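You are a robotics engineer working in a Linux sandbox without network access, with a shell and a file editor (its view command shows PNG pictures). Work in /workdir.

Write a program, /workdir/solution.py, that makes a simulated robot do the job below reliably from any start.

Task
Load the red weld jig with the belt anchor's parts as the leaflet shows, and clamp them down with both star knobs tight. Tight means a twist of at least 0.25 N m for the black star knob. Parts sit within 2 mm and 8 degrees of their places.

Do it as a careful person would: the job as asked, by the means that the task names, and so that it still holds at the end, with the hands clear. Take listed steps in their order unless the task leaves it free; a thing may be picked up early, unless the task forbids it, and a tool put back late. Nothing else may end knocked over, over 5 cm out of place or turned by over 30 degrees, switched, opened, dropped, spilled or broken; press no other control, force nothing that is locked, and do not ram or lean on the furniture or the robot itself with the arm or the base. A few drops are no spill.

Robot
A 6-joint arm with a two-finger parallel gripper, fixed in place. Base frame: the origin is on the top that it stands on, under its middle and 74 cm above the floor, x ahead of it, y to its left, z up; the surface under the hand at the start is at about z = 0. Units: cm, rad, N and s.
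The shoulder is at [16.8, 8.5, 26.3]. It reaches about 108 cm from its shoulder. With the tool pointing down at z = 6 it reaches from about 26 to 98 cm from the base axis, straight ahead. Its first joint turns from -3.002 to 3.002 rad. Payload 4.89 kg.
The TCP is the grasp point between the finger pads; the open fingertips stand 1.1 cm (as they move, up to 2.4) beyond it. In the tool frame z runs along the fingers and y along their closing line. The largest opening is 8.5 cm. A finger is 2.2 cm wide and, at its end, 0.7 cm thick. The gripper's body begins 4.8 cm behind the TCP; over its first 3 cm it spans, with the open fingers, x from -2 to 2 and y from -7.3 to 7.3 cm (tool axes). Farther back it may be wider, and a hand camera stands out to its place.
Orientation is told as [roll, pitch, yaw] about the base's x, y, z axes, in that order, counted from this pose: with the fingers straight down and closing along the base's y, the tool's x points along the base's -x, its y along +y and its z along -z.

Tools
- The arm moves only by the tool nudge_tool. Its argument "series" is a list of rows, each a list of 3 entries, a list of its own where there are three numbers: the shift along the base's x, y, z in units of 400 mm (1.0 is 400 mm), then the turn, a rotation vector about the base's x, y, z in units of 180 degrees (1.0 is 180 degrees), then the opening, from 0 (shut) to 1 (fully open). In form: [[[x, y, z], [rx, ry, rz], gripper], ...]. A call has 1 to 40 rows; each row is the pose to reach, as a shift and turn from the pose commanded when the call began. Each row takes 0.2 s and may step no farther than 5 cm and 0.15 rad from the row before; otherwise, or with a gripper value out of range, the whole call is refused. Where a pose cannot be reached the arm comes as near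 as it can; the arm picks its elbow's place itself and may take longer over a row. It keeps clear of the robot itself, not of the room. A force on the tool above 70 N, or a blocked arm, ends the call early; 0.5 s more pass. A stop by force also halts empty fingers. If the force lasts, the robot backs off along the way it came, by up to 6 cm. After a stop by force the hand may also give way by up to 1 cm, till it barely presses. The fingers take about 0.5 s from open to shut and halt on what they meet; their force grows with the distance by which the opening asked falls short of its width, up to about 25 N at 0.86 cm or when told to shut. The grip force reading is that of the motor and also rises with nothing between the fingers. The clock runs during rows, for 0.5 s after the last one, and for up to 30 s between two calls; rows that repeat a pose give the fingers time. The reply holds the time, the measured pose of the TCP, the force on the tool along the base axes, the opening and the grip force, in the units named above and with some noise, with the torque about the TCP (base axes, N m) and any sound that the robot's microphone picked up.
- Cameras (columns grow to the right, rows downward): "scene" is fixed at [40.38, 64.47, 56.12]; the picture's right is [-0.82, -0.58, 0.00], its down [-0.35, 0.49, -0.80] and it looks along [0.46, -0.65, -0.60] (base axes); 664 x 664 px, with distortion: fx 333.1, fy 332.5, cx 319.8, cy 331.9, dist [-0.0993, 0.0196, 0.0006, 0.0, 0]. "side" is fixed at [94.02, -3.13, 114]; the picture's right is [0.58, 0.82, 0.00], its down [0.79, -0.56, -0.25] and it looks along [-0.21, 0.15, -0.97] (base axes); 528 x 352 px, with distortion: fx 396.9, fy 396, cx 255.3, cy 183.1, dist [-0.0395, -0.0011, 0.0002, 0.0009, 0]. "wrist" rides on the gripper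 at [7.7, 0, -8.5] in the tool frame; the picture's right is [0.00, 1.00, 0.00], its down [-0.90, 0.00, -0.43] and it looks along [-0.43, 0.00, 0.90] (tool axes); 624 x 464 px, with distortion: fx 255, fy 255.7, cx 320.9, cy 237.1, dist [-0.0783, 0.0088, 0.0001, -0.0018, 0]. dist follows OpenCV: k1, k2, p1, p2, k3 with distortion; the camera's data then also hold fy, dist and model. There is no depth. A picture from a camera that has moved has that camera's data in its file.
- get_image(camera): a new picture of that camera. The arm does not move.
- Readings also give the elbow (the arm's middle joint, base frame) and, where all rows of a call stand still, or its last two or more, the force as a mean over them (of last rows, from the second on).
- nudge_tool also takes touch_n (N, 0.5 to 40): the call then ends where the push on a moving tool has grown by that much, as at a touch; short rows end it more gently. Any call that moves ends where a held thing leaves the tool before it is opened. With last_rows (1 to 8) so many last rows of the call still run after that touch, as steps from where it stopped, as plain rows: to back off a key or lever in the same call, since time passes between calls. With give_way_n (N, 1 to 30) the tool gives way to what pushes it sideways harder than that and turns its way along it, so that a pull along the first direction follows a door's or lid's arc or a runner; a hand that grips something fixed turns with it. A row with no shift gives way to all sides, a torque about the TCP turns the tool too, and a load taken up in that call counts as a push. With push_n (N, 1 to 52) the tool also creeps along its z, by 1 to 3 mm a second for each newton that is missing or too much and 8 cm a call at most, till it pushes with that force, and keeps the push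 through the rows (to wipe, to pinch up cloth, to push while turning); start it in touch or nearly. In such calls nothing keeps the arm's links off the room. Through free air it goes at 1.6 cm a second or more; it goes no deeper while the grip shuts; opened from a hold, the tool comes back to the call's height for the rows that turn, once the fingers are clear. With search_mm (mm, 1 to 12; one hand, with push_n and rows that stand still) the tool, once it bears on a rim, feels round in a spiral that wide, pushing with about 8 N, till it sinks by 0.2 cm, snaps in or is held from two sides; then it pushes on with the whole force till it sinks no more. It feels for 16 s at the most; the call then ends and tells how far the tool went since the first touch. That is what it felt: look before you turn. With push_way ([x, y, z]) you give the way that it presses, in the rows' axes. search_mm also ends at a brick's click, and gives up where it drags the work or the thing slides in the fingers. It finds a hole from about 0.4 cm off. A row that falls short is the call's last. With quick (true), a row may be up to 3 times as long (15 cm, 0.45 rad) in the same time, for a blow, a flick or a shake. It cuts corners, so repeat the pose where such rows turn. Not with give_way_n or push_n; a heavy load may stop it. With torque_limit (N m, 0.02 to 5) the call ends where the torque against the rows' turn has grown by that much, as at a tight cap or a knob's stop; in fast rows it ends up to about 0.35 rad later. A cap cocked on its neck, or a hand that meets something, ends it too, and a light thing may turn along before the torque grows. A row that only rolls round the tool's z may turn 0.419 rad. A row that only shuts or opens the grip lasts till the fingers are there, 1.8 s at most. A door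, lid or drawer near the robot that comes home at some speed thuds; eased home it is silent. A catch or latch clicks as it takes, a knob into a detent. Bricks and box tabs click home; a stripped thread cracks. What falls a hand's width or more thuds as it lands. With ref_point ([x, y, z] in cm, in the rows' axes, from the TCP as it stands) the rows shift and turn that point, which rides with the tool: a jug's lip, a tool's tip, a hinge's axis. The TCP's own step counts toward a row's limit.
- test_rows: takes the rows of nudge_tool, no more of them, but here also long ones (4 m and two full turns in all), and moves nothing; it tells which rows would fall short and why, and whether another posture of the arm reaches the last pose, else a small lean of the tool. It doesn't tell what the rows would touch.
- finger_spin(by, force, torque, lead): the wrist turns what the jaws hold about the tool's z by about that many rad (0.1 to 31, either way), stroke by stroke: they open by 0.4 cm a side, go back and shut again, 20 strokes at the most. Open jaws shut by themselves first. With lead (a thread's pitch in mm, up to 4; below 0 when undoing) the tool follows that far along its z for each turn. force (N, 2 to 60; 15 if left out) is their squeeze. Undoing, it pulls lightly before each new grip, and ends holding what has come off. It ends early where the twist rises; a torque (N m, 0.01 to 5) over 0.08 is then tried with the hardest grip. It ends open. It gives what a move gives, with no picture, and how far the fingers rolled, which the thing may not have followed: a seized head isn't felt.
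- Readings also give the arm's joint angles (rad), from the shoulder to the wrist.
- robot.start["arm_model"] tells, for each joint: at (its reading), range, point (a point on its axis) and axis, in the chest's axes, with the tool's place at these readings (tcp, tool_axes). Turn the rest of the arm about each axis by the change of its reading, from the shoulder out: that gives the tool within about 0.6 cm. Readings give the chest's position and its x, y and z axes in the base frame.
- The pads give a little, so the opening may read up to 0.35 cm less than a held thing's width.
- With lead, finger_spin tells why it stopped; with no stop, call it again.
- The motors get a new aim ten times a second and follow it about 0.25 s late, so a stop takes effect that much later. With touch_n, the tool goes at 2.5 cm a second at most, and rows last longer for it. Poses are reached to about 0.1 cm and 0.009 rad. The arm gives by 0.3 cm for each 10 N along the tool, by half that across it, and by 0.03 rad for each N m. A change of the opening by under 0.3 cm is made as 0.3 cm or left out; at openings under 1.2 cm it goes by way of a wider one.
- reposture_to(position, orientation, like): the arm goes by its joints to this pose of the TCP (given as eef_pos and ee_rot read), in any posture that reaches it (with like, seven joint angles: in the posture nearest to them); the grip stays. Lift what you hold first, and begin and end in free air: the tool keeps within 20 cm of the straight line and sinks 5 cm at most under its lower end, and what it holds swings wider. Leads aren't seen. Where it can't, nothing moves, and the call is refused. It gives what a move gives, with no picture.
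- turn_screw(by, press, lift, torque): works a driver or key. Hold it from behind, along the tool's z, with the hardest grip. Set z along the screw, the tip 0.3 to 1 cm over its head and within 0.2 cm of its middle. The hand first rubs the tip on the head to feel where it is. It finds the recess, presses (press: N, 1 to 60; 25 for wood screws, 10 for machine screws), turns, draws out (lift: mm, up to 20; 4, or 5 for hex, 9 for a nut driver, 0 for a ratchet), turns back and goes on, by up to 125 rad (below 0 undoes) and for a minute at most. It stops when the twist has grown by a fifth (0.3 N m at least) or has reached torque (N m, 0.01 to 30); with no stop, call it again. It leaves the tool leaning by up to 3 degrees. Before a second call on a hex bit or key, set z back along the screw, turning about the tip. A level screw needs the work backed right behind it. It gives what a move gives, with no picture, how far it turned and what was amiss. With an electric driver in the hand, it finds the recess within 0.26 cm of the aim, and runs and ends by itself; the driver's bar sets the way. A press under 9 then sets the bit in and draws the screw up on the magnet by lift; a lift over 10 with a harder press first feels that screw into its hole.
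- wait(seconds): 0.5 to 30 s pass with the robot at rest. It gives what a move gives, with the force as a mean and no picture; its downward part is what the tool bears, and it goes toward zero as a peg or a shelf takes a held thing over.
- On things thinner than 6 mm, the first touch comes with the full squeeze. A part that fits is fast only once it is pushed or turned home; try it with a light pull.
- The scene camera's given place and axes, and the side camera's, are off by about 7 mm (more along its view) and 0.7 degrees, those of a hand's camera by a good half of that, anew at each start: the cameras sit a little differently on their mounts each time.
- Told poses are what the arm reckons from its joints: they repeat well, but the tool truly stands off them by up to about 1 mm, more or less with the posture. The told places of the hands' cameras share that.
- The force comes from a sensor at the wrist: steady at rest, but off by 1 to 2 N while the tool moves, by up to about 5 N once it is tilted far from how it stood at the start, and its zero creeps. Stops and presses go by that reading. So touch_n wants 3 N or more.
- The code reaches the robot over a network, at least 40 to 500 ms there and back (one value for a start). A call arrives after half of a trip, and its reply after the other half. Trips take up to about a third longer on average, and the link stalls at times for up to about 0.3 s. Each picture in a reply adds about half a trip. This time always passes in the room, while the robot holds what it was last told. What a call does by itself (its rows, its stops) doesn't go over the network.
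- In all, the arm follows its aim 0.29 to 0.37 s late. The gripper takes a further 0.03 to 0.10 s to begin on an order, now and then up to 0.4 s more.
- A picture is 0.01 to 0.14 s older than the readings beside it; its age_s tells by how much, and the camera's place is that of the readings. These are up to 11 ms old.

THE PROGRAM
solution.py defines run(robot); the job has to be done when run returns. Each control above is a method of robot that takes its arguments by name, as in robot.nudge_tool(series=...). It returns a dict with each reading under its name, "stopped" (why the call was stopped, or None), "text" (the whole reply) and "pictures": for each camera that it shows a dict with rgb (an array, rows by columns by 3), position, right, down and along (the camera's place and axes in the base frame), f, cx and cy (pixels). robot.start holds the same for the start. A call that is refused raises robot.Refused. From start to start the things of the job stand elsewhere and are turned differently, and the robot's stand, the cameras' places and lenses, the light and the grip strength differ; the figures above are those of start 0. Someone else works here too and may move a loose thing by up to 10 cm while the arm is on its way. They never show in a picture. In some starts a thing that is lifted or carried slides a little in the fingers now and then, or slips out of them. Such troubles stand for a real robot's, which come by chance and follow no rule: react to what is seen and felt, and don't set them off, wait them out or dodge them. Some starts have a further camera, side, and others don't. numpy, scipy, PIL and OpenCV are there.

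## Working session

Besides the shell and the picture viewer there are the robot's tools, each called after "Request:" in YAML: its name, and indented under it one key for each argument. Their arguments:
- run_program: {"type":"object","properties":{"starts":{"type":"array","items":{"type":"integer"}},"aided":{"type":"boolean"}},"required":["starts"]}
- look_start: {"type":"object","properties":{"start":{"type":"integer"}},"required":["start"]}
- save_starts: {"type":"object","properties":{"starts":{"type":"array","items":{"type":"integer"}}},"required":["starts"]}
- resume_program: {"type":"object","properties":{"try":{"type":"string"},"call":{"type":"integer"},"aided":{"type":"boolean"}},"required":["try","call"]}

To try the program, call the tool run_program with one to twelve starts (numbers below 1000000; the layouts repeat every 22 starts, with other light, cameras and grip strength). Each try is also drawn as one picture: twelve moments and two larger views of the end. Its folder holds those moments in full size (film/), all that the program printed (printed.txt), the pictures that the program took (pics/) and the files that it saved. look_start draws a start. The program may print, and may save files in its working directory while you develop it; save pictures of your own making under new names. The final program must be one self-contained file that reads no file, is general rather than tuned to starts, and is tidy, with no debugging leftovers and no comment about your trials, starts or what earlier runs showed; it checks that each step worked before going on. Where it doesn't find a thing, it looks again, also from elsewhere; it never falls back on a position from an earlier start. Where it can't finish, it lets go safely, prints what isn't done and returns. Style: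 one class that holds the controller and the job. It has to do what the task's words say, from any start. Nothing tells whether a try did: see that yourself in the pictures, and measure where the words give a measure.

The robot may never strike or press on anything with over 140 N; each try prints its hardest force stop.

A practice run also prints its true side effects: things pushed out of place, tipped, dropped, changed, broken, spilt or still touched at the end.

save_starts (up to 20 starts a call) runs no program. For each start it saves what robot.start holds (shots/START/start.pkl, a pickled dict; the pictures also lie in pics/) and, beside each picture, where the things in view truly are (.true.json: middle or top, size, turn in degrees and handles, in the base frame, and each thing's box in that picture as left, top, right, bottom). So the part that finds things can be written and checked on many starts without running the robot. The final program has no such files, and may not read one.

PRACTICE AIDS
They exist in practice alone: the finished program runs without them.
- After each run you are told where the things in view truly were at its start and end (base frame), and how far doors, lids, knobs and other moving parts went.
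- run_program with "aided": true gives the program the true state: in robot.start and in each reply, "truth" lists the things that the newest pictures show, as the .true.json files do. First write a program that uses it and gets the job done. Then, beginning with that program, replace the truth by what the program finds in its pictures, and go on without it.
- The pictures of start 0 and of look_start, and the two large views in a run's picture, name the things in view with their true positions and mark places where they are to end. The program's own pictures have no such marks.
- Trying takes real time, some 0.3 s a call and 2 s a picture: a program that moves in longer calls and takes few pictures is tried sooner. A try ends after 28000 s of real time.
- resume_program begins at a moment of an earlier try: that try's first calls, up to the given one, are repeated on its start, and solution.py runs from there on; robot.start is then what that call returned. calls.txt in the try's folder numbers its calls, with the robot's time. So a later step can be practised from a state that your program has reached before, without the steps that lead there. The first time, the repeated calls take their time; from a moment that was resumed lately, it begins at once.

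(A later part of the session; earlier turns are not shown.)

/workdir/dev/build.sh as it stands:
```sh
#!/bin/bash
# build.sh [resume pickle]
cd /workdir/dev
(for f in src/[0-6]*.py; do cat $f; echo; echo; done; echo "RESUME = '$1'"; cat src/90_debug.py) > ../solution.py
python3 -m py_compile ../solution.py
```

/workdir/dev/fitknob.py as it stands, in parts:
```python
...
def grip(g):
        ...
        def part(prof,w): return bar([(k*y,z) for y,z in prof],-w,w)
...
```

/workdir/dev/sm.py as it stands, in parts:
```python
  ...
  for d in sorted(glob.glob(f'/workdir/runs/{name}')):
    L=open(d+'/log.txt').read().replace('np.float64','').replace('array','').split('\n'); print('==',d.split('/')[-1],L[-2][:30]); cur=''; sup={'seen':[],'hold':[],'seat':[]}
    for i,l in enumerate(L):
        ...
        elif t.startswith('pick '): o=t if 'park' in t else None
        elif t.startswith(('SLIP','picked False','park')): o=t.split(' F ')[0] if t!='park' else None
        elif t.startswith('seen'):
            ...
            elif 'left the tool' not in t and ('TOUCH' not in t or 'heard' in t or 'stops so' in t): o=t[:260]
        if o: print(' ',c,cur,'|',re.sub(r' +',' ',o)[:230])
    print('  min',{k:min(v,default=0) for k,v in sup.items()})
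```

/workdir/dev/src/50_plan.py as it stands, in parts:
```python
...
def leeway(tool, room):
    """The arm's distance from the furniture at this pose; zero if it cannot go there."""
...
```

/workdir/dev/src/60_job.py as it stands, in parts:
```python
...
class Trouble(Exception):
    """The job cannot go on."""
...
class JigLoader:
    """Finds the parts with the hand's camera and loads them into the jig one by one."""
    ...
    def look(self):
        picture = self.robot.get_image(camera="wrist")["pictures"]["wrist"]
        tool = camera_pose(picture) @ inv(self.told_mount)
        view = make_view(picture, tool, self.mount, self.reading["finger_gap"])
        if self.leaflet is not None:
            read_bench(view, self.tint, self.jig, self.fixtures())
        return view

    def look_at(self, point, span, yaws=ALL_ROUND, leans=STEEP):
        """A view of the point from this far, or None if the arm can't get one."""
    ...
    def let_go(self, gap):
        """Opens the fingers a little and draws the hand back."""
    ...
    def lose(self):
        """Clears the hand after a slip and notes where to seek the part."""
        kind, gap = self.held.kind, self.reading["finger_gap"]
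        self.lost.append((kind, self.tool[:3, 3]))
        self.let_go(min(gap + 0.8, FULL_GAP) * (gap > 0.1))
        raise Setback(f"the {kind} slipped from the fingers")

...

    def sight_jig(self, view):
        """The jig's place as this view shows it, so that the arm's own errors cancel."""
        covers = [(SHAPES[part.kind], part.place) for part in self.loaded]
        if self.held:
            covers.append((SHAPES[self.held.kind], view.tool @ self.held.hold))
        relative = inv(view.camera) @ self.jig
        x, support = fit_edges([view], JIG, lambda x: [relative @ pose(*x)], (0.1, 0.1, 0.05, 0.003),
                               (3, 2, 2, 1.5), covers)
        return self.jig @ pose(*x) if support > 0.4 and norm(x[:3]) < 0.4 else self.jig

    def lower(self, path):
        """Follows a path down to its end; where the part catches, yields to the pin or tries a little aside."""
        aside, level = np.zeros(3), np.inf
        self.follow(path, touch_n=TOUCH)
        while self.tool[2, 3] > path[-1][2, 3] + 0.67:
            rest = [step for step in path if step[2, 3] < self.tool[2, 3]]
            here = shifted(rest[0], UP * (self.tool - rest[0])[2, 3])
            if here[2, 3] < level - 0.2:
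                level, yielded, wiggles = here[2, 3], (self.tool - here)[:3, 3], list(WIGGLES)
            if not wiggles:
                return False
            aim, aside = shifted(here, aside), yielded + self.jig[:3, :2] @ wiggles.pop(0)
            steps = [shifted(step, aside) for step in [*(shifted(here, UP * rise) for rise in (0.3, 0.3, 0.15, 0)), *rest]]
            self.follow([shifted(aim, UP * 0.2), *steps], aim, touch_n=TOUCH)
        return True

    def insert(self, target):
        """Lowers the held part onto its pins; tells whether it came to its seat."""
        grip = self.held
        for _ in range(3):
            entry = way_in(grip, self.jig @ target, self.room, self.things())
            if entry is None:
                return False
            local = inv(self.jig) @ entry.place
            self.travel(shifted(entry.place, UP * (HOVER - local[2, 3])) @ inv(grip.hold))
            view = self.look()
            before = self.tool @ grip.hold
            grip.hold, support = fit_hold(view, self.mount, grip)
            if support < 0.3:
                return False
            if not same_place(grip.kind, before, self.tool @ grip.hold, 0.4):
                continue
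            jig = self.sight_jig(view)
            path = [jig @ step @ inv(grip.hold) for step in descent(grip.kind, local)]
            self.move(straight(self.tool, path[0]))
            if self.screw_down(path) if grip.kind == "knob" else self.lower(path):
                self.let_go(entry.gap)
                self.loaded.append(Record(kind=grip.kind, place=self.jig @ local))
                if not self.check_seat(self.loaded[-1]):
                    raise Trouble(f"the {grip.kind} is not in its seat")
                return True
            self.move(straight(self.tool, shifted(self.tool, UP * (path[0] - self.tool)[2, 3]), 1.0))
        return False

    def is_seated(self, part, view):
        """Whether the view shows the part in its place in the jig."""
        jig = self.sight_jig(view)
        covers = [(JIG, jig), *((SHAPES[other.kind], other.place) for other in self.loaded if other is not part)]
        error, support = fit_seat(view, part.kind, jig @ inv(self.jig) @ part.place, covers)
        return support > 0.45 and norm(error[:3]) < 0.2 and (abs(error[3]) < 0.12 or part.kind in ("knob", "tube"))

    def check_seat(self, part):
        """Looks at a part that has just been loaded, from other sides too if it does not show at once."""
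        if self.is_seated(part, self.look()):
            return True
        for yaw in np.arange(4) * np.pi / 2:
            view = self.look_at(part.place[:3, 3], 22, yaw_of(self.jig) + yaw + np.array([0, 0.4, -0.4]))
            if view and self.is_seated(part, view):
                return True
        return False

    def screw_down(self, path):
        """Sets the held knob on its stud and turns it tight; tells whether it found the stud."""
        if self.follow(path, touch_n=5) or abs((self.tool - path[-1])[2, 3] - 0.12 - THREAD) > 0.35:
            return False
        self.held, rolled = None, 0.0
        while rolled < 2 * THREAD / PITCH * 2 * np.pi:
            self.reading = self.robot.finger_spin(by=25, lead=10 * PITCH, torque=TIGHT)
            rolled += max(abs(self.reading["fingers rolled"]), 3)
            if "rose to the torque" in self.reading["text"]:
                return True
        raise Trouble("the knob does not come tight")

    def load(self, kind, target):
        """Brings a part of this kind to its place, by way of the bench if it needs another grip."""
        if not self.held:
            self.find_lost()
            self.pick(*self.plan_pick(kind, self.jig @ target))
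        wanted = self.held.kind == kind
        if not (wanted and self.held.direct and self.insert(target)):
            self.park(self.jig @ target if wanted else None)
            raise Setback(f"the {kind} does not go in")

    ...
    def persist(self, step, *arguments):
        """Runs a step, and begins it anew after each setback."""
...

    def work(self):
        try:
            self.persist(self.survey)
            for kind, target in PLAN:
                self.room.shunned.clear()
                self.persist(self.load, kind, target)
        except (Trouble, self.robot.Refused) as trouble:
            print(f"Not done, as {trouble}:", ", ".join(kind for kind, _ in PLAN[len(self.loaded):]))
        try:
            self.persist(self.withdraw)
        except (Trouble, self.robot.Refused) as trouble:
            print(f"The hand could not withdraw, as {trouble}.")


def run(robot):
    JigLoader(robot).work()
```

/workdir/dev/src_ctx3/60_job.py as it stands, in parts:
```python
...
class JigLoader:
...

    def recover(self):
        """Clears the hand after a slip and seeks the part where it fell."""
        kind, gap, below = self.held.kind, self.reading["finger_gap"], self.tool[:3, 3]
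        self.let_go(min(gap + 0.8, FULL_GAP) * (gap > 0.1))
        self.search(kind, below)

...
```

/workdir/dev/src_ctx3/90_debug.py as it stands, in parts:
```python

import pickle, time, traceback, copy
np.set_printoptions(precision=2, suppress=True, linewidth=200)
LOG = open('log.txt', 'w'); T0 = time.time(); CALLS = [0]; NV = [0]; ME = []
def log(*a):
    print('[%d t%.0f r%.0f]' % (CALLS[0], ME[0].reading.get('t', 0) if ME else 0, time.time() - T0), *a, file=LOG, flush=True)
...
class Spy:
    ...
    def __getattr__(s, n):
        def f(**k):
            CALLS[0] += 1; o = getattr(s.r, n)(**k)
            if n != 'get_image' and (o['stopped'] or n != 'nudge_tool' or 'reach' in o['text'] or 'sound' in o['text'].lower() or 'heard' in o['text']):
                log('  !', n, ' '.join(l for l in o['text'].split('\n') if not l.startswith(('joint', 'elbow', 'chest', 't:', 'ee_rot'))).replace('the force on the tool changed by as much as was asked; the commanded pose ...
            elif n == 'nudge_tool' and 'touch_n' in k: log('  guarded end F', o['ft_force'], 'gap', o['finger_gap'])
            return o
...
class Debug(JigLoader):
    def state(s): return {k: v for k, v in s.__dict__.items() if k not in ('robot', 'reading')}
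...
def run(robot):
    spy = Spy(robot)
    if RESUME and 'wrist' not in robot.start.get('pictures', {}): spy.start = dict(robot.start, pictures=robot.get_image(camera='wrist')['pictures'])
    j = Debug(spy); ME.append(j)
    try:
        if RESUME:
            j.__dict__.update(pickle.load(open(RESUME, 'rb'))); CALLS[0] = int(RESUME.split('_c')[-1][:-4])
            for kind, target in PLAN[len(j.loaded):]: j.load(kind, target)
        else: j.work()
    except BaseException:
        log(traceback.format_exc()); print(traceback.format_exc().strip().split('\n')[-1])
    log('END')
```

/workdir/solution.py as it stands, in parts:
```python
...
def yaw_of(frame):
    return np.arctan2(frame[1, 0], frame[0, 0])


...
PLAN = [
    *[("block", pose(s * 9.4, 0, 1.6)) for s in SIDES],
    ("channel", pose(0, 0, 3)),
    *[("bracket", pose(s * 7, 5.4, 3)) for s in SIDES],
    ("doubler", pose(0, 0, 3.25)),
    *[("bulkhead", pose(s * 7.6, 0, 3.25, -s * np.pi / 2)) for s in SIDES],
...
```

```bash
cd /workdir/dev; python3 - <<'E'
def sub(f,a,b,n=1):
    p='src/'+f; s=open(p).read(); assert s.count(a)>=1,(f,a); open(p,'w').write(s.replace(a,b) if n==0 else s.replace(a,b,n))
def cut(f,a,b,new):
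    p='src/'+f; s=open(p).read(); i=s.index(a); j=s.index(b,i) if b else len(s); open(p,'w').write(s[:i]+new+s[j:])
J='60_job.py'
sub(J,'''                if not self.check_seat(self.loaded[-1]):
                    raise Trouble(f"the {grip.kind} is not in its seat")
''','')
cut(J,'    def check_seat(self','    def screw_down','''    def check_seat(self, part):
        """Looks at a part that has just been loaded, from other sides too if it does not show at once."""
        if self.is_seated(part, self.look()):
            return
        for yaw in np.arange(4) * np.pi / 2:
            view = self.look_at(part.place[:3, 3], 22, yaw_of(self.jig) + yaw + np.array([0, 0.4, -0.4]))
            if view and self.is_seated(part, view):
                return
        raise Trouble(f"the {part.kind} is not in its seat")

''')
sub(J,'''        raise Trouble("the knob does not come tight")''','''        self.let_go(self.reading["finger_gap"] + 0.5)
        raise Trouble("the knob does not come tight")''')
cut(J,'    def work(self','def run(robot)','''    def work(self):
        done = 0
        try:
            self.persist(self.survey)
            for kind, target in PLAN:
                self.room.shunned.clear()
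                self.persist(self.load, kind, target)
                self.persist(self.check_seat, self.loaded[-1])
                done += 1
        except (Trouble, self.robot.Refused) as trouble:
            print(f"Stopped, as {trouble}. Not loaded:", ", ".join(kind for kind, _ in PLAN[done:]))
        try:
            self.persist(self.withdraw)
        except (Trouble, self.robot.Refused) as trouble:
            print(f"The hand could not withdraw, as {trouble}.")


''')
D='90_debug.py'
sub(D,"            if n != 'get_image' and (","            if 'leant' in o['text'] and not LEANT: LEANT.append(1); log('  ! LEANT', o['text'].replace('\\n', ' '))\n            if n != 'get_image' and (")
sub(D,"NV = [0];","NV = [0]; LEANT = [];")
cut(D,"    def load(s","    def sight_jig",'''    def persist(s, step, *a):
        if step == s.load:
            n = len(s.loaded); pickle.dump(s.state(), open('st%02d_c%d.pkl' % (n, CALLS[0]), 'wb'))
            if n == 0: pickle.dump(dict(jig=s.jig, leaflet=s.leaflet, parts=[(p.kind, p.place) for p in s.loose]), open('world.pkl', 'wb'))
            log('LOAD', n, a[0])
        def logged(*a):
            try: return step(*a)
            except Exception as e:
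                log(' SETBACK' if isinstance(e, Setback) else ' TROUBLE', repr(e))
                if isinstance(e, Setback): pickle.dump(s.state(), open('st%02d_c%d.pkl' % (len(s.loaded), CALLS[0]), 'wb'))
                raise
        return JigLoader.persist(s, logged, *a)
    def survey(s):
        if not RESUME: JigLoader.survey(s)
    def pick(s, part, grip):
        T = part.place @ inv(grip.hold)
        log(' pick', part.kind, part.place[:2, 3], 'lean %.0f w %.1f skew %.1f gap %.1f cost %.1f lee %.1f' % (57.3 * np.arccos(min(1, -T[2, 2])), grip.width, grip.skew, grip.lift.gap, grip.cost, leeway(T, s.room)), 'direct' if grip.direct else 'park')
        o = JigLoader.pick(s, part, grip); log(' picked gap', s.reading['finger_gap'], 'F', s.reading['ft_force']); return o
''')
cut(D,"    def recover(s","    def lower",'''    def lose(s):
        log(' SLIP', s.held.kind, 'in jig', (inv(s.jig) @ s.tool)[:3, 3]); return JigLoader.lose(s)
''')
cut(D,"        if RESUME:\n            j.__dict__","    except BaseException",'''        if RESUME:
            j.__dict__.update(pickle.load(open(RESUME, 'rb'))); CALLS[0] = int(RESUME.split('_c')[-1][:-4])
            full = list(PLAN); n = len(j.loaded)
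            class Rest(list):
                def __iter__(s): return iter(full if sys._getframe(1).f_code.co_name != 'work' else full[n:])
            globals()['PLAN'] = Rest(full)
        j.work()
''')
sub(D,"import pickle, time,","import sys, pickle, time,")
sub('../sm.py',"elif t.startswith(('SLIP','picked False','park'))","elif t.startswith(('SLIP','SETBACK','TROUBLE','park'))")
sub('../sm.py',"        if o: print(","        if o and 'does not go in' not in o: print(")
E
./build.sh; python3 -c "
import runpy; g=runpy.run_path('/workdir/solution.py'); print('ok')"; rm -f log.txt
```

```text
ok
```

Request:
run_program:
  starts: [14,15,16,17]

```text
start 14: the program ran to its end; ended at 1048 s after 329 calls; force stops 0; side effects: none; picture: runs/017_start14/film.png
truly, at the start (base frame, cm): long channel middle [64.5, 2.4, 1.4], turned -178.0 degrees; deep doubler middle [88.5, -25.7, 2.1], turned 163.0 degrees; shallow closing plate middle [25.9, -1.6, 0.8], turned -172.0 degrees; copper backing block middle [81.9, -13.5, 0.7], turned 134.0 degrees; black bulkhead middle [92.2, -15.7, 2.0], turned 86.0 degrees; gold angle bracket middle [102.5, -33.3, 2.0], turned 118.0 degrees; crush tube middle [101.5, -0.7, 2.0], turned -52.0 degrees; square weld nut middle [78.5, -21.2, 0.5], turned -142.0 degrees; square weld nut middle [73.6, -27.0, 0.5], turned 154.0 degrees; yellow strap clamp middle [97.1, -6.3, 0.7], turned -66.0 degrees; copper backing block middle [35.3, -13.1, 0.7], turned -143.0 degrees; black bulkhead middle [38.0, -24.0, 2.0], turned 23.0 degrees; gold angle bracket middle [36.7, -33.5, 2.0], turned 102.0 degrees; crush tube middle [58.5, -3.3, 2.0], turned 5.0 degrees; square weld nut middle [26.7, -10.5, 0.5],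 turned -58.0 degrees; square weld nut middle [26.2, -16.0, 0.5], turned -61.0 degrees
truly, at the end (base frame, cm): long channel middle [60.0, -14.4, 4.5], turned -180.0 degrees; deep doubler middle [60.0, -14.4, 5.5], turned 0.0 degrees; shallow closing plate middle [60.0, -14.4, 8.4], turned 180.0 degrees; copper backing block middle [50.6, -14.5, 2.3], turned 180.0 degrees; black bulkhead middle [52.4, -14.4, 5.3], turned -90.0 degrees; gold angle bracket middle [53.0, -19.5, 5.0], turned 0.0 degrees; crush tube middle [57.4, -14.5, 5.6], turned -111.0 degrees; square weld nut middle [48.8, -14.5, 3.8], turned -90.0 degrees; square weld nut middle [71.2, -14.5, 3.8], turned -1.0 degrees; yellow strap clamp middle [50.6, -9.0, 6.5], turned -180.0 degrees; copper backing block middle [69.4, -14.5, 2.3], turned 180.0 degrees; black bulkhead middle [67.6, -14.4, 5.3], turned 90.0 degrees; gold angle bracket middle [67.0, -19.5, 5.0], turned 0.0 degrees; crush tube middle [62.6, -14.5, 5.6], turned -10.0 degrees; square weld nut middle [53.0, -19.9, 3.7], turned -90.0 degrees; square weld nut middle [67.0, -19.9, 3.7], turned -90.0 degrees

start 15: the program ran to its end; ended at 851 s after 383 calls; force stops 0; side effects: jig knob1 on the floor; picture: runs/017_start15/film.png
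truly, at the start (base frame, cm): long channel middle [60.6, -42.4, 1.4], turned 0.0 degrees; deep doubler middle [35.0, 0.3, 2.1], turned -108.0 degrees; shallow closing plate middle [96.0, -11.6, 0.8], turned -136.0 degrees; copper backing block middle [30.1, -31.2, 0.7], turned 166.0 degrees; black bulkhead middle [39.5, -42.2, 2.0], turned -63.0 degrees; gold angle bracket middle [32.1, -18.6, 2.0], turned -72.0 degrees; crush tube middle [41.8, -28.2, 2.0], turned 70.0 degrees; square weld nut middle [23.3, -34.6, 0.5], turned -19.0 degrees; square weld nut middle [43.0, -16.4, 0.5], turned 133.0 degrees; yellow strap clamp middle [59.4, -48.4, 0.7], turned -89.0 degrees; copper backing block middle [91.5, -32.9, 0.7], turned -136.0 degrees; black bulkhead middle [92.0, -24.5, 2.0], turned -4.0 degrees; gold angle bracket middle [103.5, -28.0, 2.0], turned 23.0 degrees; crush tube middle [100.4, -20.7, 2.0], turned 42.0 degrees; square weld nut middle [67.2, -15.4, 0.5], turned -149.0 degrees; square weld nut middle [95.2, -42.1, 0.5], turned 92.0 degrees
truly, at the end (base frame, cm): long channel middle [60.0, -25.5, 4.4], turned 0.0 degrees; deep doubler middle [60.0, -25.5, 5.4], turned 0.0 degrees; shallow closing plate middle [60.0, -25.5, 8.3], turned 0.0 degrees; copper backing block middle [50.6, -25.5, 2.3], turned 0.0 degrees; black bulkhead middle [52.4, -25.5, 5.3], turned -90.0 degrees; gold angle bracket middle [53.0, -20.5, 5.0], turned 180.0 degrees; crush tube middle [57.5, -25.5, 5.5], turned 3.0 degrees; square weld nut middle [48.8, -25.5, 3.7], turned -90.0 degrees; square weld nut middle [71.2, -25.5, 3.7], turned 90.0 degrees; yellow strap clamp middle [50.7, -30.9, 6.5], turned 0.0 degrees; copper backing block middle [69.4, -25.5,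 2.3], turned 0.0 degrees; black bulkhead middle [67.6, -25.5, 5.3], turned 90.0 degrees; gold angle bracket middle [67.0, -20.5, 5.0], turned 180.0 degrees; crush tube middle [62.7, -25.5, 5.5], turned -32.0 degrees; square weld nut middle [67.0, -20.1, 3.7], turned -180.0 degrees; square weld nut middle [53.0, -20.1, 3.7], turned 0.0 degrees
Stopped, as the knob does not come tight. Not loaded: knob, knob

start 16: the program ran to its end; ended at 1206 s after 407 calls; force stops 0; side effects: none; picture: runs/017_start16/film.png
truly, at the start (base frame, cm): long channel middle [69.4, 3.6, 1.4], turned 35.0 degrees; deep doubler middle [22.1, -7.2, 2.1], turned -55.0 degrees; shallow closing plate middle [66.3, 40.8, 0.8], turned 37.0 degrees; copper backing block middle [43.5, 0.0, 0.7], turned 104.0 degrees; black bulkhead middle [52.5, -5.7, 2.0], turned -74.0 degrees; gold angle bracket middle [18.7, 13.9, 2.0], turned -121.0 degrees; crush tube middle [44.9, 21.6, 2.0], turned -122.0 degrees; square weld nut middle [57.5, -14.6, 0.5], turned -50.0 degrees; square weld nut middle [46.2, -22.7, 0.5], turned 85.0 degrees; yellow strap clamp middle [47.8, -16.2, 0.7], turned -121.0 degrees; copper backing block middle [77.0, 35.3, 0.7], turned 53.0 degrees; black bulkhead middle [84.5, 15.2, 2.0], turned 118.0 degrees; gold angle bracket middle [73.8, 48.2, 2.0], turned -146.0 degrees; crush tube middle [85.9, 24.5, 2.0], turned 116.0 degrees; square weld nut middle [91.2, 23.8, 0.5], turned 148.0 degrees; square weld nut middle [92.5, 44.2, 0.5], turned -88.0 degrees
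truly, at the end (base frame, cm): long channel middle [60.5, 17.3, 4.5], turned 45.0 degrees; deep doubler middle [60.5, 17.3, 5.4], turned 45.0 degrees; shallow closing plate middle [60.5, 17.3, 8.4], turned -135.0 degrees; copper backing block middle [53.8, 10.7, 2.3], turned -135.0 degrees; black bulkhead middle [65.9, 22.7, 5.3], turned 135.0 degrees; gold angle bracket middle [61.9, 25.9, 5.0], turned -135.0 degrees; crush tube middle [62.3, 19.1, 5.6], turned -80.0 degrees; square weld nut middle [68.4, 25.2, 3.8], turned -45.0 degrees; square weld nut middle [52.5, 9.3, 3.8], turned 135.0 degrees; yellow strap clamp middle [70.9, 20.1, 6.5], turned 45.0 degrees; copper backing block middle [67.1, 24.0, 2.3], turned 45.0 degrees; black bulkhead middle [55.1, 11.9, 5.3], turned -44.0 degrees; gold angle bracket middle [52.0, 16.0, 5.0], turned -135.0 degrees; crush tube middle [58.6, 15.4, 5.6], turned 157.0 degrees; square weld nut middle [51.7, 16.2, 3.7], turned 135.0 degrees; square weld nut middle [61.6, 26.1, 3.7], turned -46.0 degrees

start 17: the program ran to its end; ended at 1197 s after 405 calls; force stops 0; side effects: none; picture: runs/017_start17/film.png
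truly, at the start (base frame, cm): long channel middle [72.3, -12.6, 1.4], turned 136.0 degrees; deep doubler middle [73.8, -49.1, 2.1], turned 124.0 degrees; shallow closing plate middle [36.6, -15.1, 0.8], turned 112.0 degrees; copper backing block middle [77.6, -35.8, 0.7], turned -24.0 degrees; black bulkhead middle [93.2, -34.2, 2.0], turned 73.0 degrees; gold angle bracket middle [101.1, -38.9, 2.0], turned -175.0 degrees; crush tube middle [82.4, -40.7, 2.0], turned -73.0 degrees; square weld nut middle [78.3, -9.9, 0.5], turned -82.0 degrees; square weld nut middle [78.5, -57.2, 0.5], turned -69.0 degrees; yellow strap clamp middle [87.4, -47.0, 0.7], turned -140.0 degrees; copper backing block middle [20.7, -20.0, 0.7], turned 121.0 degrees; black bulkhead middle [36.0, 7.1, 2.0], turned -96.0 degrees; gold angle bracket middle [34.2, -1.5, 2.0], turned 5.0 degrees; crush tube middle [56.7, -3.3, 2.0], turned -53.0 degrees; square weld nut middle [59.8, 3.5, 0.5], turned -44.0 degrees; square weld nut middle [44.9, -11.3, 0.5], turned -17.0 degrees
truly, at the end (base frame, cm): long channel middle [60.5, -24.3, 4.5], turned -45.0 degrees; deep doubler middle [60.5, -24.3, 5.5], turned -45.0 degrees; shallow closing plate middle [60.5, -24.3, 8.4], turned 135.0 degrees; copper backing block middle [67.1, -31.1, 2.3], turned -45.0 degrees; black bulkhead middle [55.1, -19.0, 5.3], turned -135.0 degrees; gold angle bracket middle [51.9, -23.0, 5.0], turned -45.0 degrees; crush tube middle [62.3, -26.2, 5.6], turned 66.0 degrees; square weld nut middle [52.5, -16.5, 3.8], turned 44.0 degrees; square weld nut middle [51.7, -23.3, 3.7], turned -134.0 degrees; yellow strap clamp middle [57.7, -13.9, 6.5], turned 135.0 degrees; copper backing block middle [53.8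, -17.7, 2.3], turned 135.0 degrees; black bulkhead middle [65.9, -29.7, 5.3], turned 45.0 degrees; gold angle bracket middle [61.8, -32.9, 5.0], turned -45.0 degrees; crush tube middle [58.6, -22.5, 5.6], turned 81.0 degrees; square weld nut middle [61.5, -33.2, 3.7], turned 45.0 degrees; square weld nut middle [68.3, -32.3, 3.8], turned 44.0 degrees
```

```bash
cd /workdir/dev; python3 sm.py '017_*' | cut -c1-220; for s in 14 15 16 17; do cp ../runs/017_start$s/world.pkl worlds/$s.pkl; done
```

```text
== 017_start14 [329 t1048 r1331] END
  23  | find 19 -> 19 min 0.54
  67 3 bracket | SETBACK Setback('things round the bracket have moved')
  152 8 tube | seat tube [-0.05 -0.04 0.02] yaw -0.0 sup 0.57
  217 13 nut | hold nut sup 0.79 d [ 0.09 -0. -0.38] [ 0. -9.6 -0. ] gap 1.89
  226 13 nut | find ['nut'] -> [('nut', [38.0, -26.6], 0.71)]
  276 16 strap | SETBACK Setback('the fingers did not close on the strap')
  280 16 strap | find ['strap', 'knob'] -> [('strap', [93.6, -9.8], 0.85), ('knob', [87.2, -1.2], 0.72)]
  308 17 knob | spin 4.014 strokes: 4 stopped: the twist at the wrist rose to the torque asked for
  325 18 knob | spin 3.578 strokes: 4 stopped: the twist at the wrist rose to the torque asked for
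  min {'seen': 0.61, 'hold': 0.56, 'seat': 0.57}
== 017_start15 [383 t851 r1104] END
  23  | find 19 -> 19 min 0.37
  130 7 bulkhead | hold bulkhead sup 0.75 d [-0.39 0.01 0.21] [-0. -1.2 -0. ] gap 0.23
  138 7 bulkhead | lower True calls 5 left -0.05 aside [-0.04 -0.18]
  181 10 nut | lower True calls 2 left -0.02 aside [-0.1 -0.06]
  198 12 nut | pick nut [ 95.27 -42.28] lean 24 w 1.9 skew 0.0 gap 3.7 cost 3.1 lee 5.1 park
  214 12 nut | find ['nut'] -> [('nut', [80.1, -11.6], 0.67)]
  222 12 nut | SETBACK Setback('the fingers did not close on the nut')
  226 12 nut | find ['nut', 'nut', 'strap'] -> [('strap', [80.7, -23.6], 0.78), ('nut', [79.4, -18.7], 0.63), ('nut', [67.4, -15.5], 0.62)]
  240 13 nut | pick nut [ 67.38 -15.49] lean 0 w 1.9 skew -0.6 gap 4.4 cost 4.0 lee 6.3 park
  248 13 nut | SETBACK Setback('the fingers did not close on the nut')
  252 13 nut | find ['nut'] -> [('nut', [67.1, -15.4], 0.7)]
  252 13 nut | pick nut [ 67.09 -15.44] lean 0 w 1.9 skew -0.4 gap 4.4 cost 3.9 lee 6.3 park
  268 13 nut | find ['nut'] -> [('nut', [80.1, -11.4], 0.7)]
  314 15 strap | lower False calls 8 left 2.53 aside [ 0.21 -0.13]
  320 15 strap | lower True calls 2 left 0.07 aside [-0.15 0.03]
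  340 16 strap | lower True calls 7 left 0.11 aside [-0.1 0.04]
  355 17 knob | spin 2.443 strokes: 2 stopped: the grip shut on nothing
  356 17 knob | spin 0.0 strokes: 0 stopped: the jaws are shut, and hold nothing
  357 17 knob | spin 0.0 strokes: 0 stopped: the jaws are shut, and hold nothing
  358 17 knob | spin 0.0 strokes: 0 stopped: the jaws are shut, and hold nothing
  359 17 knob | spin 0.0 strokes: 0 stopped: the jaws are shut, and hold nothing
  360 17 knob | spin 0.0 strokes: 0 stopped: the jaws are shut, and hold nothing
  361 17 knob | spin 0.0 strokes: 0 stopped: the jaws are shut, and hold nothing
  362 17 knob | spin 0.0 strokes: 0 stopped: the jaws are shut, and hold nothing
  363 17 knob | spin 0.0 strokes: 0 stopped: the jaws are shut, and hold nothing
  364 17 knob | spin 0.0 strokes: 0 stopped: the jaws are shut, and hold nothing
  365 17 knob | spin 0.0 strokes: 0 stopped: the jaws are shut, and hold nothing
  366 17 knob | spin 0.0 strokes: 0 stopped: the jaws are shut, and hold nothing
  367 17 knob | spin 0.0 strokes: 0 stopped: the jaws are shut, and hold nothing
  368 17 knob | spin 0.0 strokes: 0 stopped: the jaws are shut, and hold nothing
  369 17 knob | spin 0.0 strokes: 0 stopped: the jaws are shut, and hold nothing
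  370 17 knob | spin 0.0 strokes: 0 stopped: the jaws are shut, and hold nothing
  371 17 knob | spin 0.0 strokes: 0 stopped: the jaws are shut, and hold nothing
  372 17 knob | spin 0.0 strokes: 0 stopped: the jaws are shut, and hold nothing
  373 17 knob | spin 0.0 strokes: 0 stopped: the jaws are shut, and hold nothing
  374 17 knob | spin 0.0 strokes: 0 stopped: the jaws are shut, and hold nothing
  375 17 knob | spin 0.0 strokes: 0 stopped: the jaws are shut, and hold nothing
  376 17 knob | spin 0.0 strokes: 0 stopped: the jaws are shut, and hold nothing
  377 17 knob | spin 0.0 strokes: 0 stopped: the jaws are shut, and hold nothing
  378 17 knob | spin 0.0 strokes: 0 stopped: the jaws are shut, and hold nothing
  379 17 knob | spin 0.0 strokes: 0 stopped: the jaws are shut, and hold nothing
  380 17 knob | spin 0.0 strokes: 0 stopped: the jaws are shut, and hold nothing
  382 17 knob | TROUBLE Trouble('the knob does not come tight')
  min {'seen': 0.6, 'hold': 0.63, 'seat': 0.68}
== 017_start16 [407 t1206 r1545] END
  23  | find 19 -> 19 min 0.30
  79 4 bracket | pick bracket [18.2 14.15] lean 38 w 0.2 skew -1.0 gap 5.7 cost 5.1 lee 6.3 park
  95 4 bracket | find ['bracket'] -> [('bracket', [40.1, 3.4], 0.71)]
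  127 5 doubler | lower False calls 8 left 0.68 aside [ 0.08 -0.05]
  130 5 doubler | hold doubler sup 0.74 d [-0.35 -0. 0.46] [-0.1 -0. 0.3] gap 5.0
  144 6 bulkhead | SLIP bulkhead in jig [-20.84 -11.11 12.84]
  146 6 bulkhead | SETBACK Setback('the bulkhead slipped from the fingers')
  150 6 bulkhead | find ['bulkhead'] -> [('bulkhead', [54.0, -5.1], 0.6, 'DOWN', [-0.0, -1.0, -0.0])]
  164 7 bulkhead | pick bulkhead [54.03 -5.15] lean 58 w 0.2 skew 0.0 gap 2.0 cost 8.7 lee 9.7 park
  180 7 bulkhead | find ['bulkhead'] -> [('bulkhead', [47.0, -5.4], 0.59, 'DOWN', [1.0, -0.0, -0.0])]
  180 7 bulkhead | pick bulkhead [46.98 -5.43] lean 58 w 0.2 skew 0.0 gap 2.0 cost 6.2 lee 7.9 park
  196 7 bulkhead | find ['bulkhead'] -> [('bulkhead', [48.9, -5.4], 0.64)]
  289 13 nut | hold nut sup 0.84 d [-0.47 -0. 0.41] [-0. 24.9 0. ] gap 1.89
  298 13 nut | find ['nut'] -> [('nut', [47.5, -3.9], 0.79)]
  307 13 nut | hold nut sup 0.82 d [ 0.36 -0.01 0.03] [-0. 6.9 -0. ] gap 1.93
  353 16 strap | lower True calls 3 left 0.05 aside [ 0.08 -0.16]
  370 17 knob | spin 4.416 strokes: 4 stopped: the twist at the wrist rose to the torque asked for
  373 18 knob | pick knob [37.69 -7.79] lean 9 w 3.7 skew 0.0 gap 5.5 cost 2.6 lee 10.1 park
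  389 18 knob | find ['knob'] -> [('knob', [44.7, -9.6], 0.75)]
  403 18 knob | spin 4.503 strokes: 4 stopped: the twist at the wrist rose to the torque asked for
  min {'seen': 0.53, 'hold': 0.65, 'seat': 0.72}
== 017_start17 [405 t1197 r1567] END
  23  | find 19 -> 19 min 0.53
  37 1 block | pick block [ 20.55 -19.92] lean 38 w 6.2 skew 0.0 gap 8.0 cost 4.2 lee 7.3 park
  53 1 block | find ['block'] -> [('block', [43.6, 1.3], 0.75)]
  65 1 block | lower True calls 2 left -0.00 aside [-0.14 0.04]
  104 4 bracket | SETBACK Setback('the fingers did not close on the bracket')
  108 4 bracket | find ['bracket', 'bulkhead'] -> [('bracket', [103.6, -37.9], 0.66), ('bulkhead', [93.1, -34.1], 0.63)]
  108 4 bracket | pick bracket [103.64 -37.92] lean 45 w 0.2 skew -0.4 gap 3.0 cost 4.5 lee 12.6 park
  125 4 bracket | find ['bracket'] -> [('bracket', [66.4, -58.5], 0.65)]
  185 6 bulkhead | lower False calls 22 left 1.00 aside [-0.48 0.19]
  188 6 bulkhead | hold bulkhead sup 0.66 d [ 0.74 0.04 -0.41] [-0.2 24.1 0.3] gap 0.23
  197 6 bulkhead | find ['bulkhead'] -> [('bulkhead', [68.9, -50.3], 0.68)]
  214 7 bulkhead | SETBACK Setback('things round the bulkhead have moved')
  214 7 bulkhead | pick bulkhead [ 93.09 -34.04] lean 9 w 0.2 skew 0.2 gap 2.5 cost 2.9 lee 21.6 park
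  214 7 bulkhead | SETBACK Setback('there is no free way')
  214 7 bulkhead | pick bulkhead [ 93.09 -34.04] lean 9 w 0.2 skew 0.2 gap 2.5 cost 2.9 lee 21.6 park
  230 7 bulkhead | find ['bulkhead'] -> [('bulkhead', [66.0, -49.7], 0.52)]
  323 13 nut | hold nut sup 0.77 d [0.04 0.07 0.01] [ 0. -5.1 0.4] gap 1.87
  384 17 knob | spin 4.451 strokes: 4 stopped: the twist at the wrist rose to the torque asked for
  396 18 knob | hold knob sup 0.48 d [-0.03 0.04 -0. ] [0. 0. 0.] gap 3.77
  401 18 knob | spin 4.451 strokes: 4 stopped: the twist at the wrist rose to the torque asked for
  min {'seen': 0.6, 'hold': 0.48, 'seat': 0.73}
```

View /workdir/runs/017_start15/film.png

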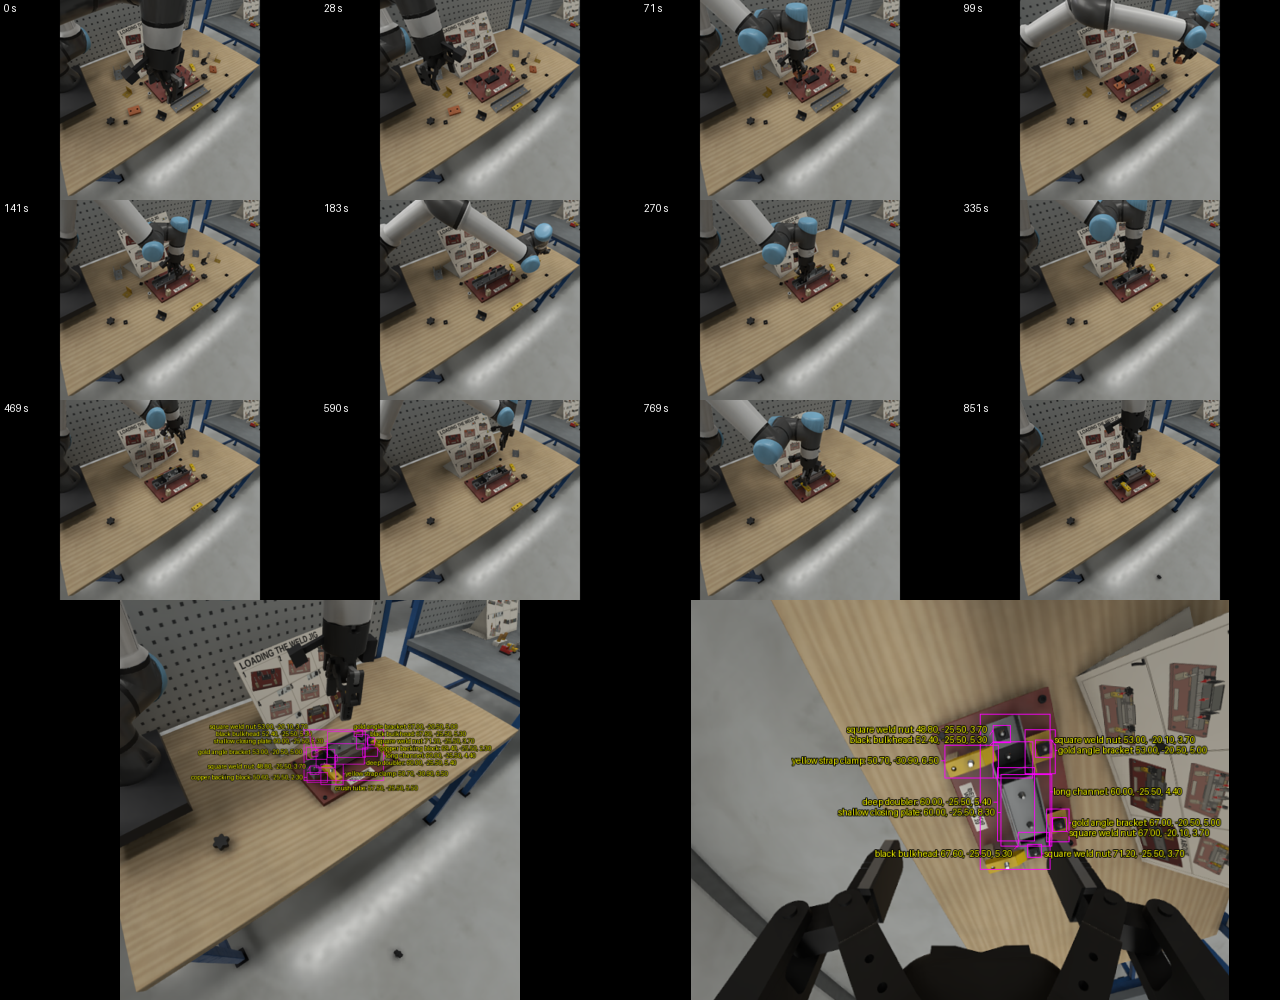

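```bash
cd /workdir/runs; sed -n '/LOAD 15/,/^.356/p' 017_start15/log.txt | sed 's/np.float64//g; s/array//g' | cut -c1-250 | grep -v "guarded end"; grep -E "hold|lower|let go" 017_start15/log.txt | head -48 | cut -c1-110 | sed 's/\[[0-9]* t[0-9]* r[0-9]*\] *//' | paste - - - | awk '{$1=$1};1' | cut -c1-210
```

```text
[296 t641 r836] LOAD 15 strap
[296 t641 r836]  pick strap [ 59.37 -48.51] lean 0 w 2.2 skew 0.0 gap 4.0 cost 0.5 lee 10.4 direct
[298 t648 r845]   seen strap ('0.93', ([-0.01,  0.  ]), (0.2))
[303 t658 r857]  picked gap 2.2 F [0.4, 0.2, -1.3]
[305 t662 r865]   hold strap sup 0.92 d [-0.15 -0.04 -0.02] [-0.   0.3 -0.1] gap 2.2
[305 t662 r865]   jig [ 0.01 -0.01 -0.  ] [0. 0. 0.]
[307 t663 r871]   ! nudge_tool eef_pos: [50.82, -31.47, 10.95] ft_force: [0.2, 0.3, 1.0] ft_torque: [-0.06, 0.06, 0.02] finger_gap: 2.2 finger_force: 39.0 stopped in row 13: TOUCH
[308 t666 r874]   ! nudge_tool eef_pos: [50.87, -31.52, 10.96] ft_force: [0.3, 0.4, 1.0] ft_torque: [-0.02, 0.05, 0.0] finger_gap: 2.2 finger_force: 38.5 stopped in row 10: TOUCH
[309 t669 r877]   ! nudge_tool eef_pos: [50.81, -31.61, 10.96] ft_force: [0.3, 0.4, 0.9] ft_torque: [-0.03, 0.06, 0.02] finger_gap: 2.2 finger_force: 38.6 stopped in row 10: TOUCH
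[310 t671 r881]   ! nudge_tool eef_pos: [50.82, -31.37, 10.97] ft_force: [0.4, 0.2, 0.8] ft_torque: [-0.02, 0.07, 0.01] finger_gap: 2.2 finger_force: 39.2 stopped in row 10: TOUCH
[311 t674 r884]   ! nudge_tool eef_pos: [50.82, -31.74, 10.97] ft_force: [0.5, 0.5, 0.8] ft_torque: [-0.03, 0.08, 0.0] finger_gap: 2.2 finger_force: 39.2 stopped in row 10: TOUCH
[312 t676 r888]   ! nudge_tool eef_pos: [50.87, -31.33, 10.96] ft_force: [0.2, 0.5, 0.8] ft_torque: [-0.06, 0.04, -0.01] finger_gap: 2.2 finger_force: 38.9 stopped in row 10: TOUCH
[313 t679 r891]   ! nudge_tool eef_pos: [50.7, -31.57, 10.96] ft_force: [0.6, 0.5, 0.9] ft_torque: [-0.07, 0.08, 0.02] finger_gap: 2.2 finger_force: 38.9 stopped in row 10: TOUCH
[314 t681 r895]   ! nudge_tool eef_pos: [50.98, -31.49, 10.96] ft_force: [0.1, 0.4, 1.0] ft_torque: [-0.06, 0.04, -0.01] finger_gap: 2.2 finger_force: 39.2 stopped in row 10: TOUCH
[314 t684 r895]   lower False calls 8 left 2.53 aside [ 0.21 -0.13]
[317 t687 r901]   hold strap sup 0.91 d [-0. -0. -0.] [-0.  0.  0.] gap 2.2
[317 t687 r901]   jig [ 0.04 -0.03  0.02] [0. 0. 0.]
[319 t688 r908]   ! nudge_tool eef_pos: [50.75, -31.36, 10.95] ft_force: [0.3, 0.4, 0.9] ft_torque: [-0.05, 0.08, 0.03] finger_gap: 2.2 finger_force: 38.9 stopped in row 13: TOUCH
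[320 t691 r917]   ! nudge_tool eef_pos: [50.65, -31.34, 8.52] ft_force: [-0.3, -0.1, 1.1] ft_torque: [-0.03, 0.02, -0.01] finger_gap: 2.2 finger_force: 39.1 stopped in row 22: TOUCH
[320 t697 r917]   lower True calls 2 left 0.07 aside [-0.15  0.03]
[320 t697 r917]   let go at [-9.51 -5.51  5.89] [-0.2  0.1 -0.1] F [-0.3, -0.1, 1.1] gap 3.4
[323 t700 r923]   jig [ 0.03 -0.03  0.  ] [0. 0. 0.]
[323 t700 r923]   seat strap [ 0.03  0.04 -0.01] yaw -0.1 sup 0.90
[323 t700 r923] LOAD 16 strap
[323 t700 r923]  pick strap [ 80.69 -23.59] lean 0 w 2.2 skew 0.0 gap 4.0 cost 0.5 lee 6.4 direct
[325 t706 r930]   seen strap ('0.89', ([-0.08,  0.06]), (-0.7))
[330 t716 r940]  picked gap 2.2 F [0.5, 0.3, -1.5]
[332 t721 r950]   hold strap sup 0.93 d [-0.14 -0.03 -0.07] [ 0.   0.2 -0.1] gap 2.2
[332 t721 r950]   jig [-0.01 -0.03 -0.03] [0. 0. 0.]
[334 t723 r956]   ! nudge_tool eef_pos: [69.56, -31.37, 10.89] ft_force: [0.3, 0.7, 1.1] ft_torque: [-0.1, 0.05, 0.02] finger_gap: 2.2 finger_force: 38.8 stopped in row 13: TOUCH
[335 t726 r959]   ! nudge_tool eef_pos: [69.56, -31.36, 10.89] ft_force: [0.3, 0.4, 1.0] ft_torque: [-0.08, 0.06, 0.0] finger_gap: 2.2 finger_force: 38.8 stopped in row 10: TOUCH
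[336 t729 r963]   ! nudge_tool eef_pos: [69.56, -31.48, 10.9] ft_force: [0.2, 0.4, 1.2] ft_torque: [-0.06, 0.04, 0.01] finger_gap: 2.2 finger_force: 38.7 stopped in row 10: TOUCH
[337 t731 r966]   ! nudge_tool eef_pos: [69.59, -31.23, 10.87] ft_force: [0.5, 0.5, 1.1] ft_torque: [-0.06, 0.09, 0.02] finger_gap: 2.2 finger_force: 39.0 stopped in row 10: TOUCH
[338 t734 r970]   ! nudge_tool eef_pos: [69.58, -31.58, 10.91] ft_force: [0.2, 0.5, 1.3] ft_torque: [-0.04, 0.06, 0.01] finger_gap: 2.2 finger_force: 38.6 stopped in row 10: TOUCH
[339 t736 r973]   ! nudge_tool eef_pos: [69.56, -31.21, 10.89] ft_force: [0.3, 0.6, 0.9] ft_torque: [-0.06, 0.04, 0.02] finger_gap: 2.2 finger_force: 38.4 stopped in row 10: TOUCH
[340 t744 r981]   lower True calls 7 left 0.11 aside [-0.1   0.04]
[340 t744 r981]   let go at [ 9.3  -5.48  5.88] [ 0.1 -0.2 -0.2] F [-0.8, 1.1, 5.2] gap 3.4
[343 t748 r988]   jig [ 0.01 -0.02 -0.05] [ 0.  0. -0.]
[343 t748 r988]   seat strap [ 0.02  0.04 -0.  ] yaw -0.3 sup 0.86
[343 t748 r988] LOAD 17 knob
[343 t748 r989]  pick knob [ 79.59 -35.04] lean 0 w 3.7 skew 0.0 gap 5.5 cost 0.2 lee 6.9 direct
[345 t751 r993]   seen knob ('0.75', ([-0.01,  0.01]), (0.1))
[350 t761 r1004]  picked gap 3.76 F [0.2, 0.4, -0.4]
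[352 t764 r1011]   hold knob sup 0.66 d [ 0.03 -0.02  0.01] [-0.  -1.1  0.2] gap 3.76
[352 t764 r1011]   jig [-0.03 -0.01 -0.  ] [0. 0. 0.]
[354 t766 r1016]   ! nudge_tool eef_pos: [50.78, -31.16, 11.52] ft_force: [0.2, 0.6, 1.2] ft_torque: [-0.12, 0.03, 0.02] finger_gap: 3.76 finger_force: 38.2 stopped in row 13: TOUCH
[355 t769 r1040]   ! finger_spin eef_pos: [50.77, -31.17, 11.17] ft_force: [0.3, 0.2, 0.5] mean force: [0.23, 0.19, 0.42] ft_torque: [-0.04, 0.06, 0.01] finger_gap: 0.0 finger_force: 31.0 heard: thud, thud fingers rolled: 2.443 strokes: 2 stopped: th
[356 t790 r1043]   ! finger_spin eef_pos: [50.77, -31.17, 11.17] ft_force: [0.2, 0.3, 0.2] mean force: [0.23, 0.2, 0.43] ft_torque: [-0.06, 0.04, 0.01] finger_gap: 0.0 finger_force: 31.4 fingers rolled: 0.0 strokes: 0 stopped: the jaws are shut, and 
hold block sup 0.87 d [-0.35 -0.03 0.1 ] [ 0. -1.1 0.2] gap 4.39 lower True calls 1 left 0.02 aside [0.06 0.03] let go at [-9.28 0.03 1.62] [ 0.1 0.3 -0.2] F [-0.2, 0.2, -0.1] gap 5.6
hold block sup 0.77 d [-0.18 -0.01 -0. ] [-0. -1.1 -0.2] gap 4.39 lower True calls 1 left 0.07 aside [0.03 0.01] let go at [9.4 0.03 1.66] [ -0.5 0.5 -180. ] F [-1.9, 0.5, 2.9] gap 5.6
hold channel sup 0.69 d [-0.07 -0.04 -0.09] [ 0. -0.6 0.2] gap 5.6 lower True calls 1 left 0.11 aside [-0. 0.03] let go at [-0.02 0.04 3.1 ] [-0. -0.1 -0.1] F [-0.1, 0.0, -4.6] gap 6.8
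hold bracket sup 0.70 d [-0.19 -0.06 -0.04] [ 0.1 -0.1 -0.4] gap 0.23 lower True calls 1 left 0.07 aside [-0.02 -0.04] let go at [-7.05 5.36 3.08] [0. 0.2 0.2] F [-1.2, 0.7, 5.6] gap 1.4
hold bracket sup 0.72 d [-0.18 -0.06 -0.18] [ 0.1 -2.3 -0.2] gap 0.23 lower True calls 1 left 0.09 aside [ 0.03 -0.01] let go at [6.99 5.4 3.09] [0.1 0.2 0. ] F [-3.3, -0.1, 5.4] gap 1.4
hold doubler sup 0.76 d [-0.1 -0.05 -0.08] [-0.1 -0.3 0.4] gap 5.0 lower True calls 1 left 0.05 aside [ 0.03 -0.04] let go at [-0.01 -0.02 3.29] [ -0.3 0.1 180. ] F [-4.1, 0.6, 3.2] gap 6.2
hold bulkhead sup 0.74 d [ 0. -0.04 0. ] [ 0. 0. -0.] gap 0.23 lower True calls 1 left -0.00 aside [-0.07 -0.01] let go at [-7.68 -0.04 3.27] [ 0.1 0.5 90.4] F [-4.7, -0.5, 3.5] gap 1.4
hold bulkhead sup 0.75 d [-0.39 0.01 0.21] [-0. -1.2 -0. ] gap 0.23 hold bulkhead sup 0.75 d [ 0. 0. -0.] [-0. 0. -0.] gap 0.23 lower True calls 5 left -0.05 aside [-0.04 -0.18]
let go at [ 7.55 -0.17 3.19] [ -0.2 -0. -89.8] F [-4.5, -0.3, 1.7] gap 1.4 hold tube sup 0.69 d [ 0.01 -0.02 0. ] [-0. 0. 0.] gap 2.0 lower True calls 1 left -0.03 aside [-0.08 -0.16]
let go at [-2.68 -0.15 3.48] [ -0.1 -0.1 -60. ] F [-3.9, -4.9, 2.9] gap 3.2 hold tube sup 0.82 d [ 0.01 -0.03 -0.09] [ 0. 0.9 -0.2] gap 1.96 lower True calls 1 left 0.11 aside [-0.08 -0.05]
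let go at [ 2.54 -0.08 3.59] [ 0.1 -0.1 -75.4] F [-4.1, -1.5, 5.6] gap 3.2 hold nut sup 0.73 d [0.03 0. 0. ] [-0. 0. 0.] gap 1.87 lower True calls 2 left -0.02 aside [-0.1 -0.06]
let go at [-11.28 -0.06 3.28] [-0.1 -0.1 0.1] F [0.1, 0.0, 2.4] gap 2.6 hold nut sup 0.75 d [-0.01 0. -0. ] [-0. 0. 0.] gap 1.93 lower True calls 1 left 0.02 aside [-0.06 -0.03]
let go at [11.14 -0.04 3.26] [-0.1 0.3 -0.3] F [-4.6, 0.0, 1.7] gap 2.6 let go at [19.97 14.07 -0.01] [ 0.1 0.1 -0.3] F [1.2, -0.3, 0.3] gap 4.7 hold nut sup 0.70 d [0.01 0. 0. ] [ 0. 0. -0.] gap 1.93
lower True calls 1 left 0.09 aside [-0.1 0. ] let go at [-7.07 5.36 3.36] [ 0. 0.3 -0.1] F [-2.8, -0.6, 4.3] gap 3.1 let go at [20.02 13.96 0.02] [-0.2 -0.1 30.2] F [-0.1, 0.3, 2.5] gap 5.4
hold nut sup 0.72 d [0.01 0.01 0. ] [-0. -0. 0.] gap 1.87 lower True calls 1 left 0.02 aside [-0.06 -0.03] let go at [6.94 5.33 3.24] [-0.1 0.4 0.1] F [-5.3, -0.3, 2.8] gap 3.1
hold plate sup 0.63 d [-0.02 -0.03 -0.01] [ 0. -0. 0.] gap 5.0 lower True calls 1 left 0.01 aside [0.03 0.01] let go at [0.02 0.02 7.51] [ -0.2 0.2 -179.7] F [-0.4, 0.6, 3.2] gap 6.2
```

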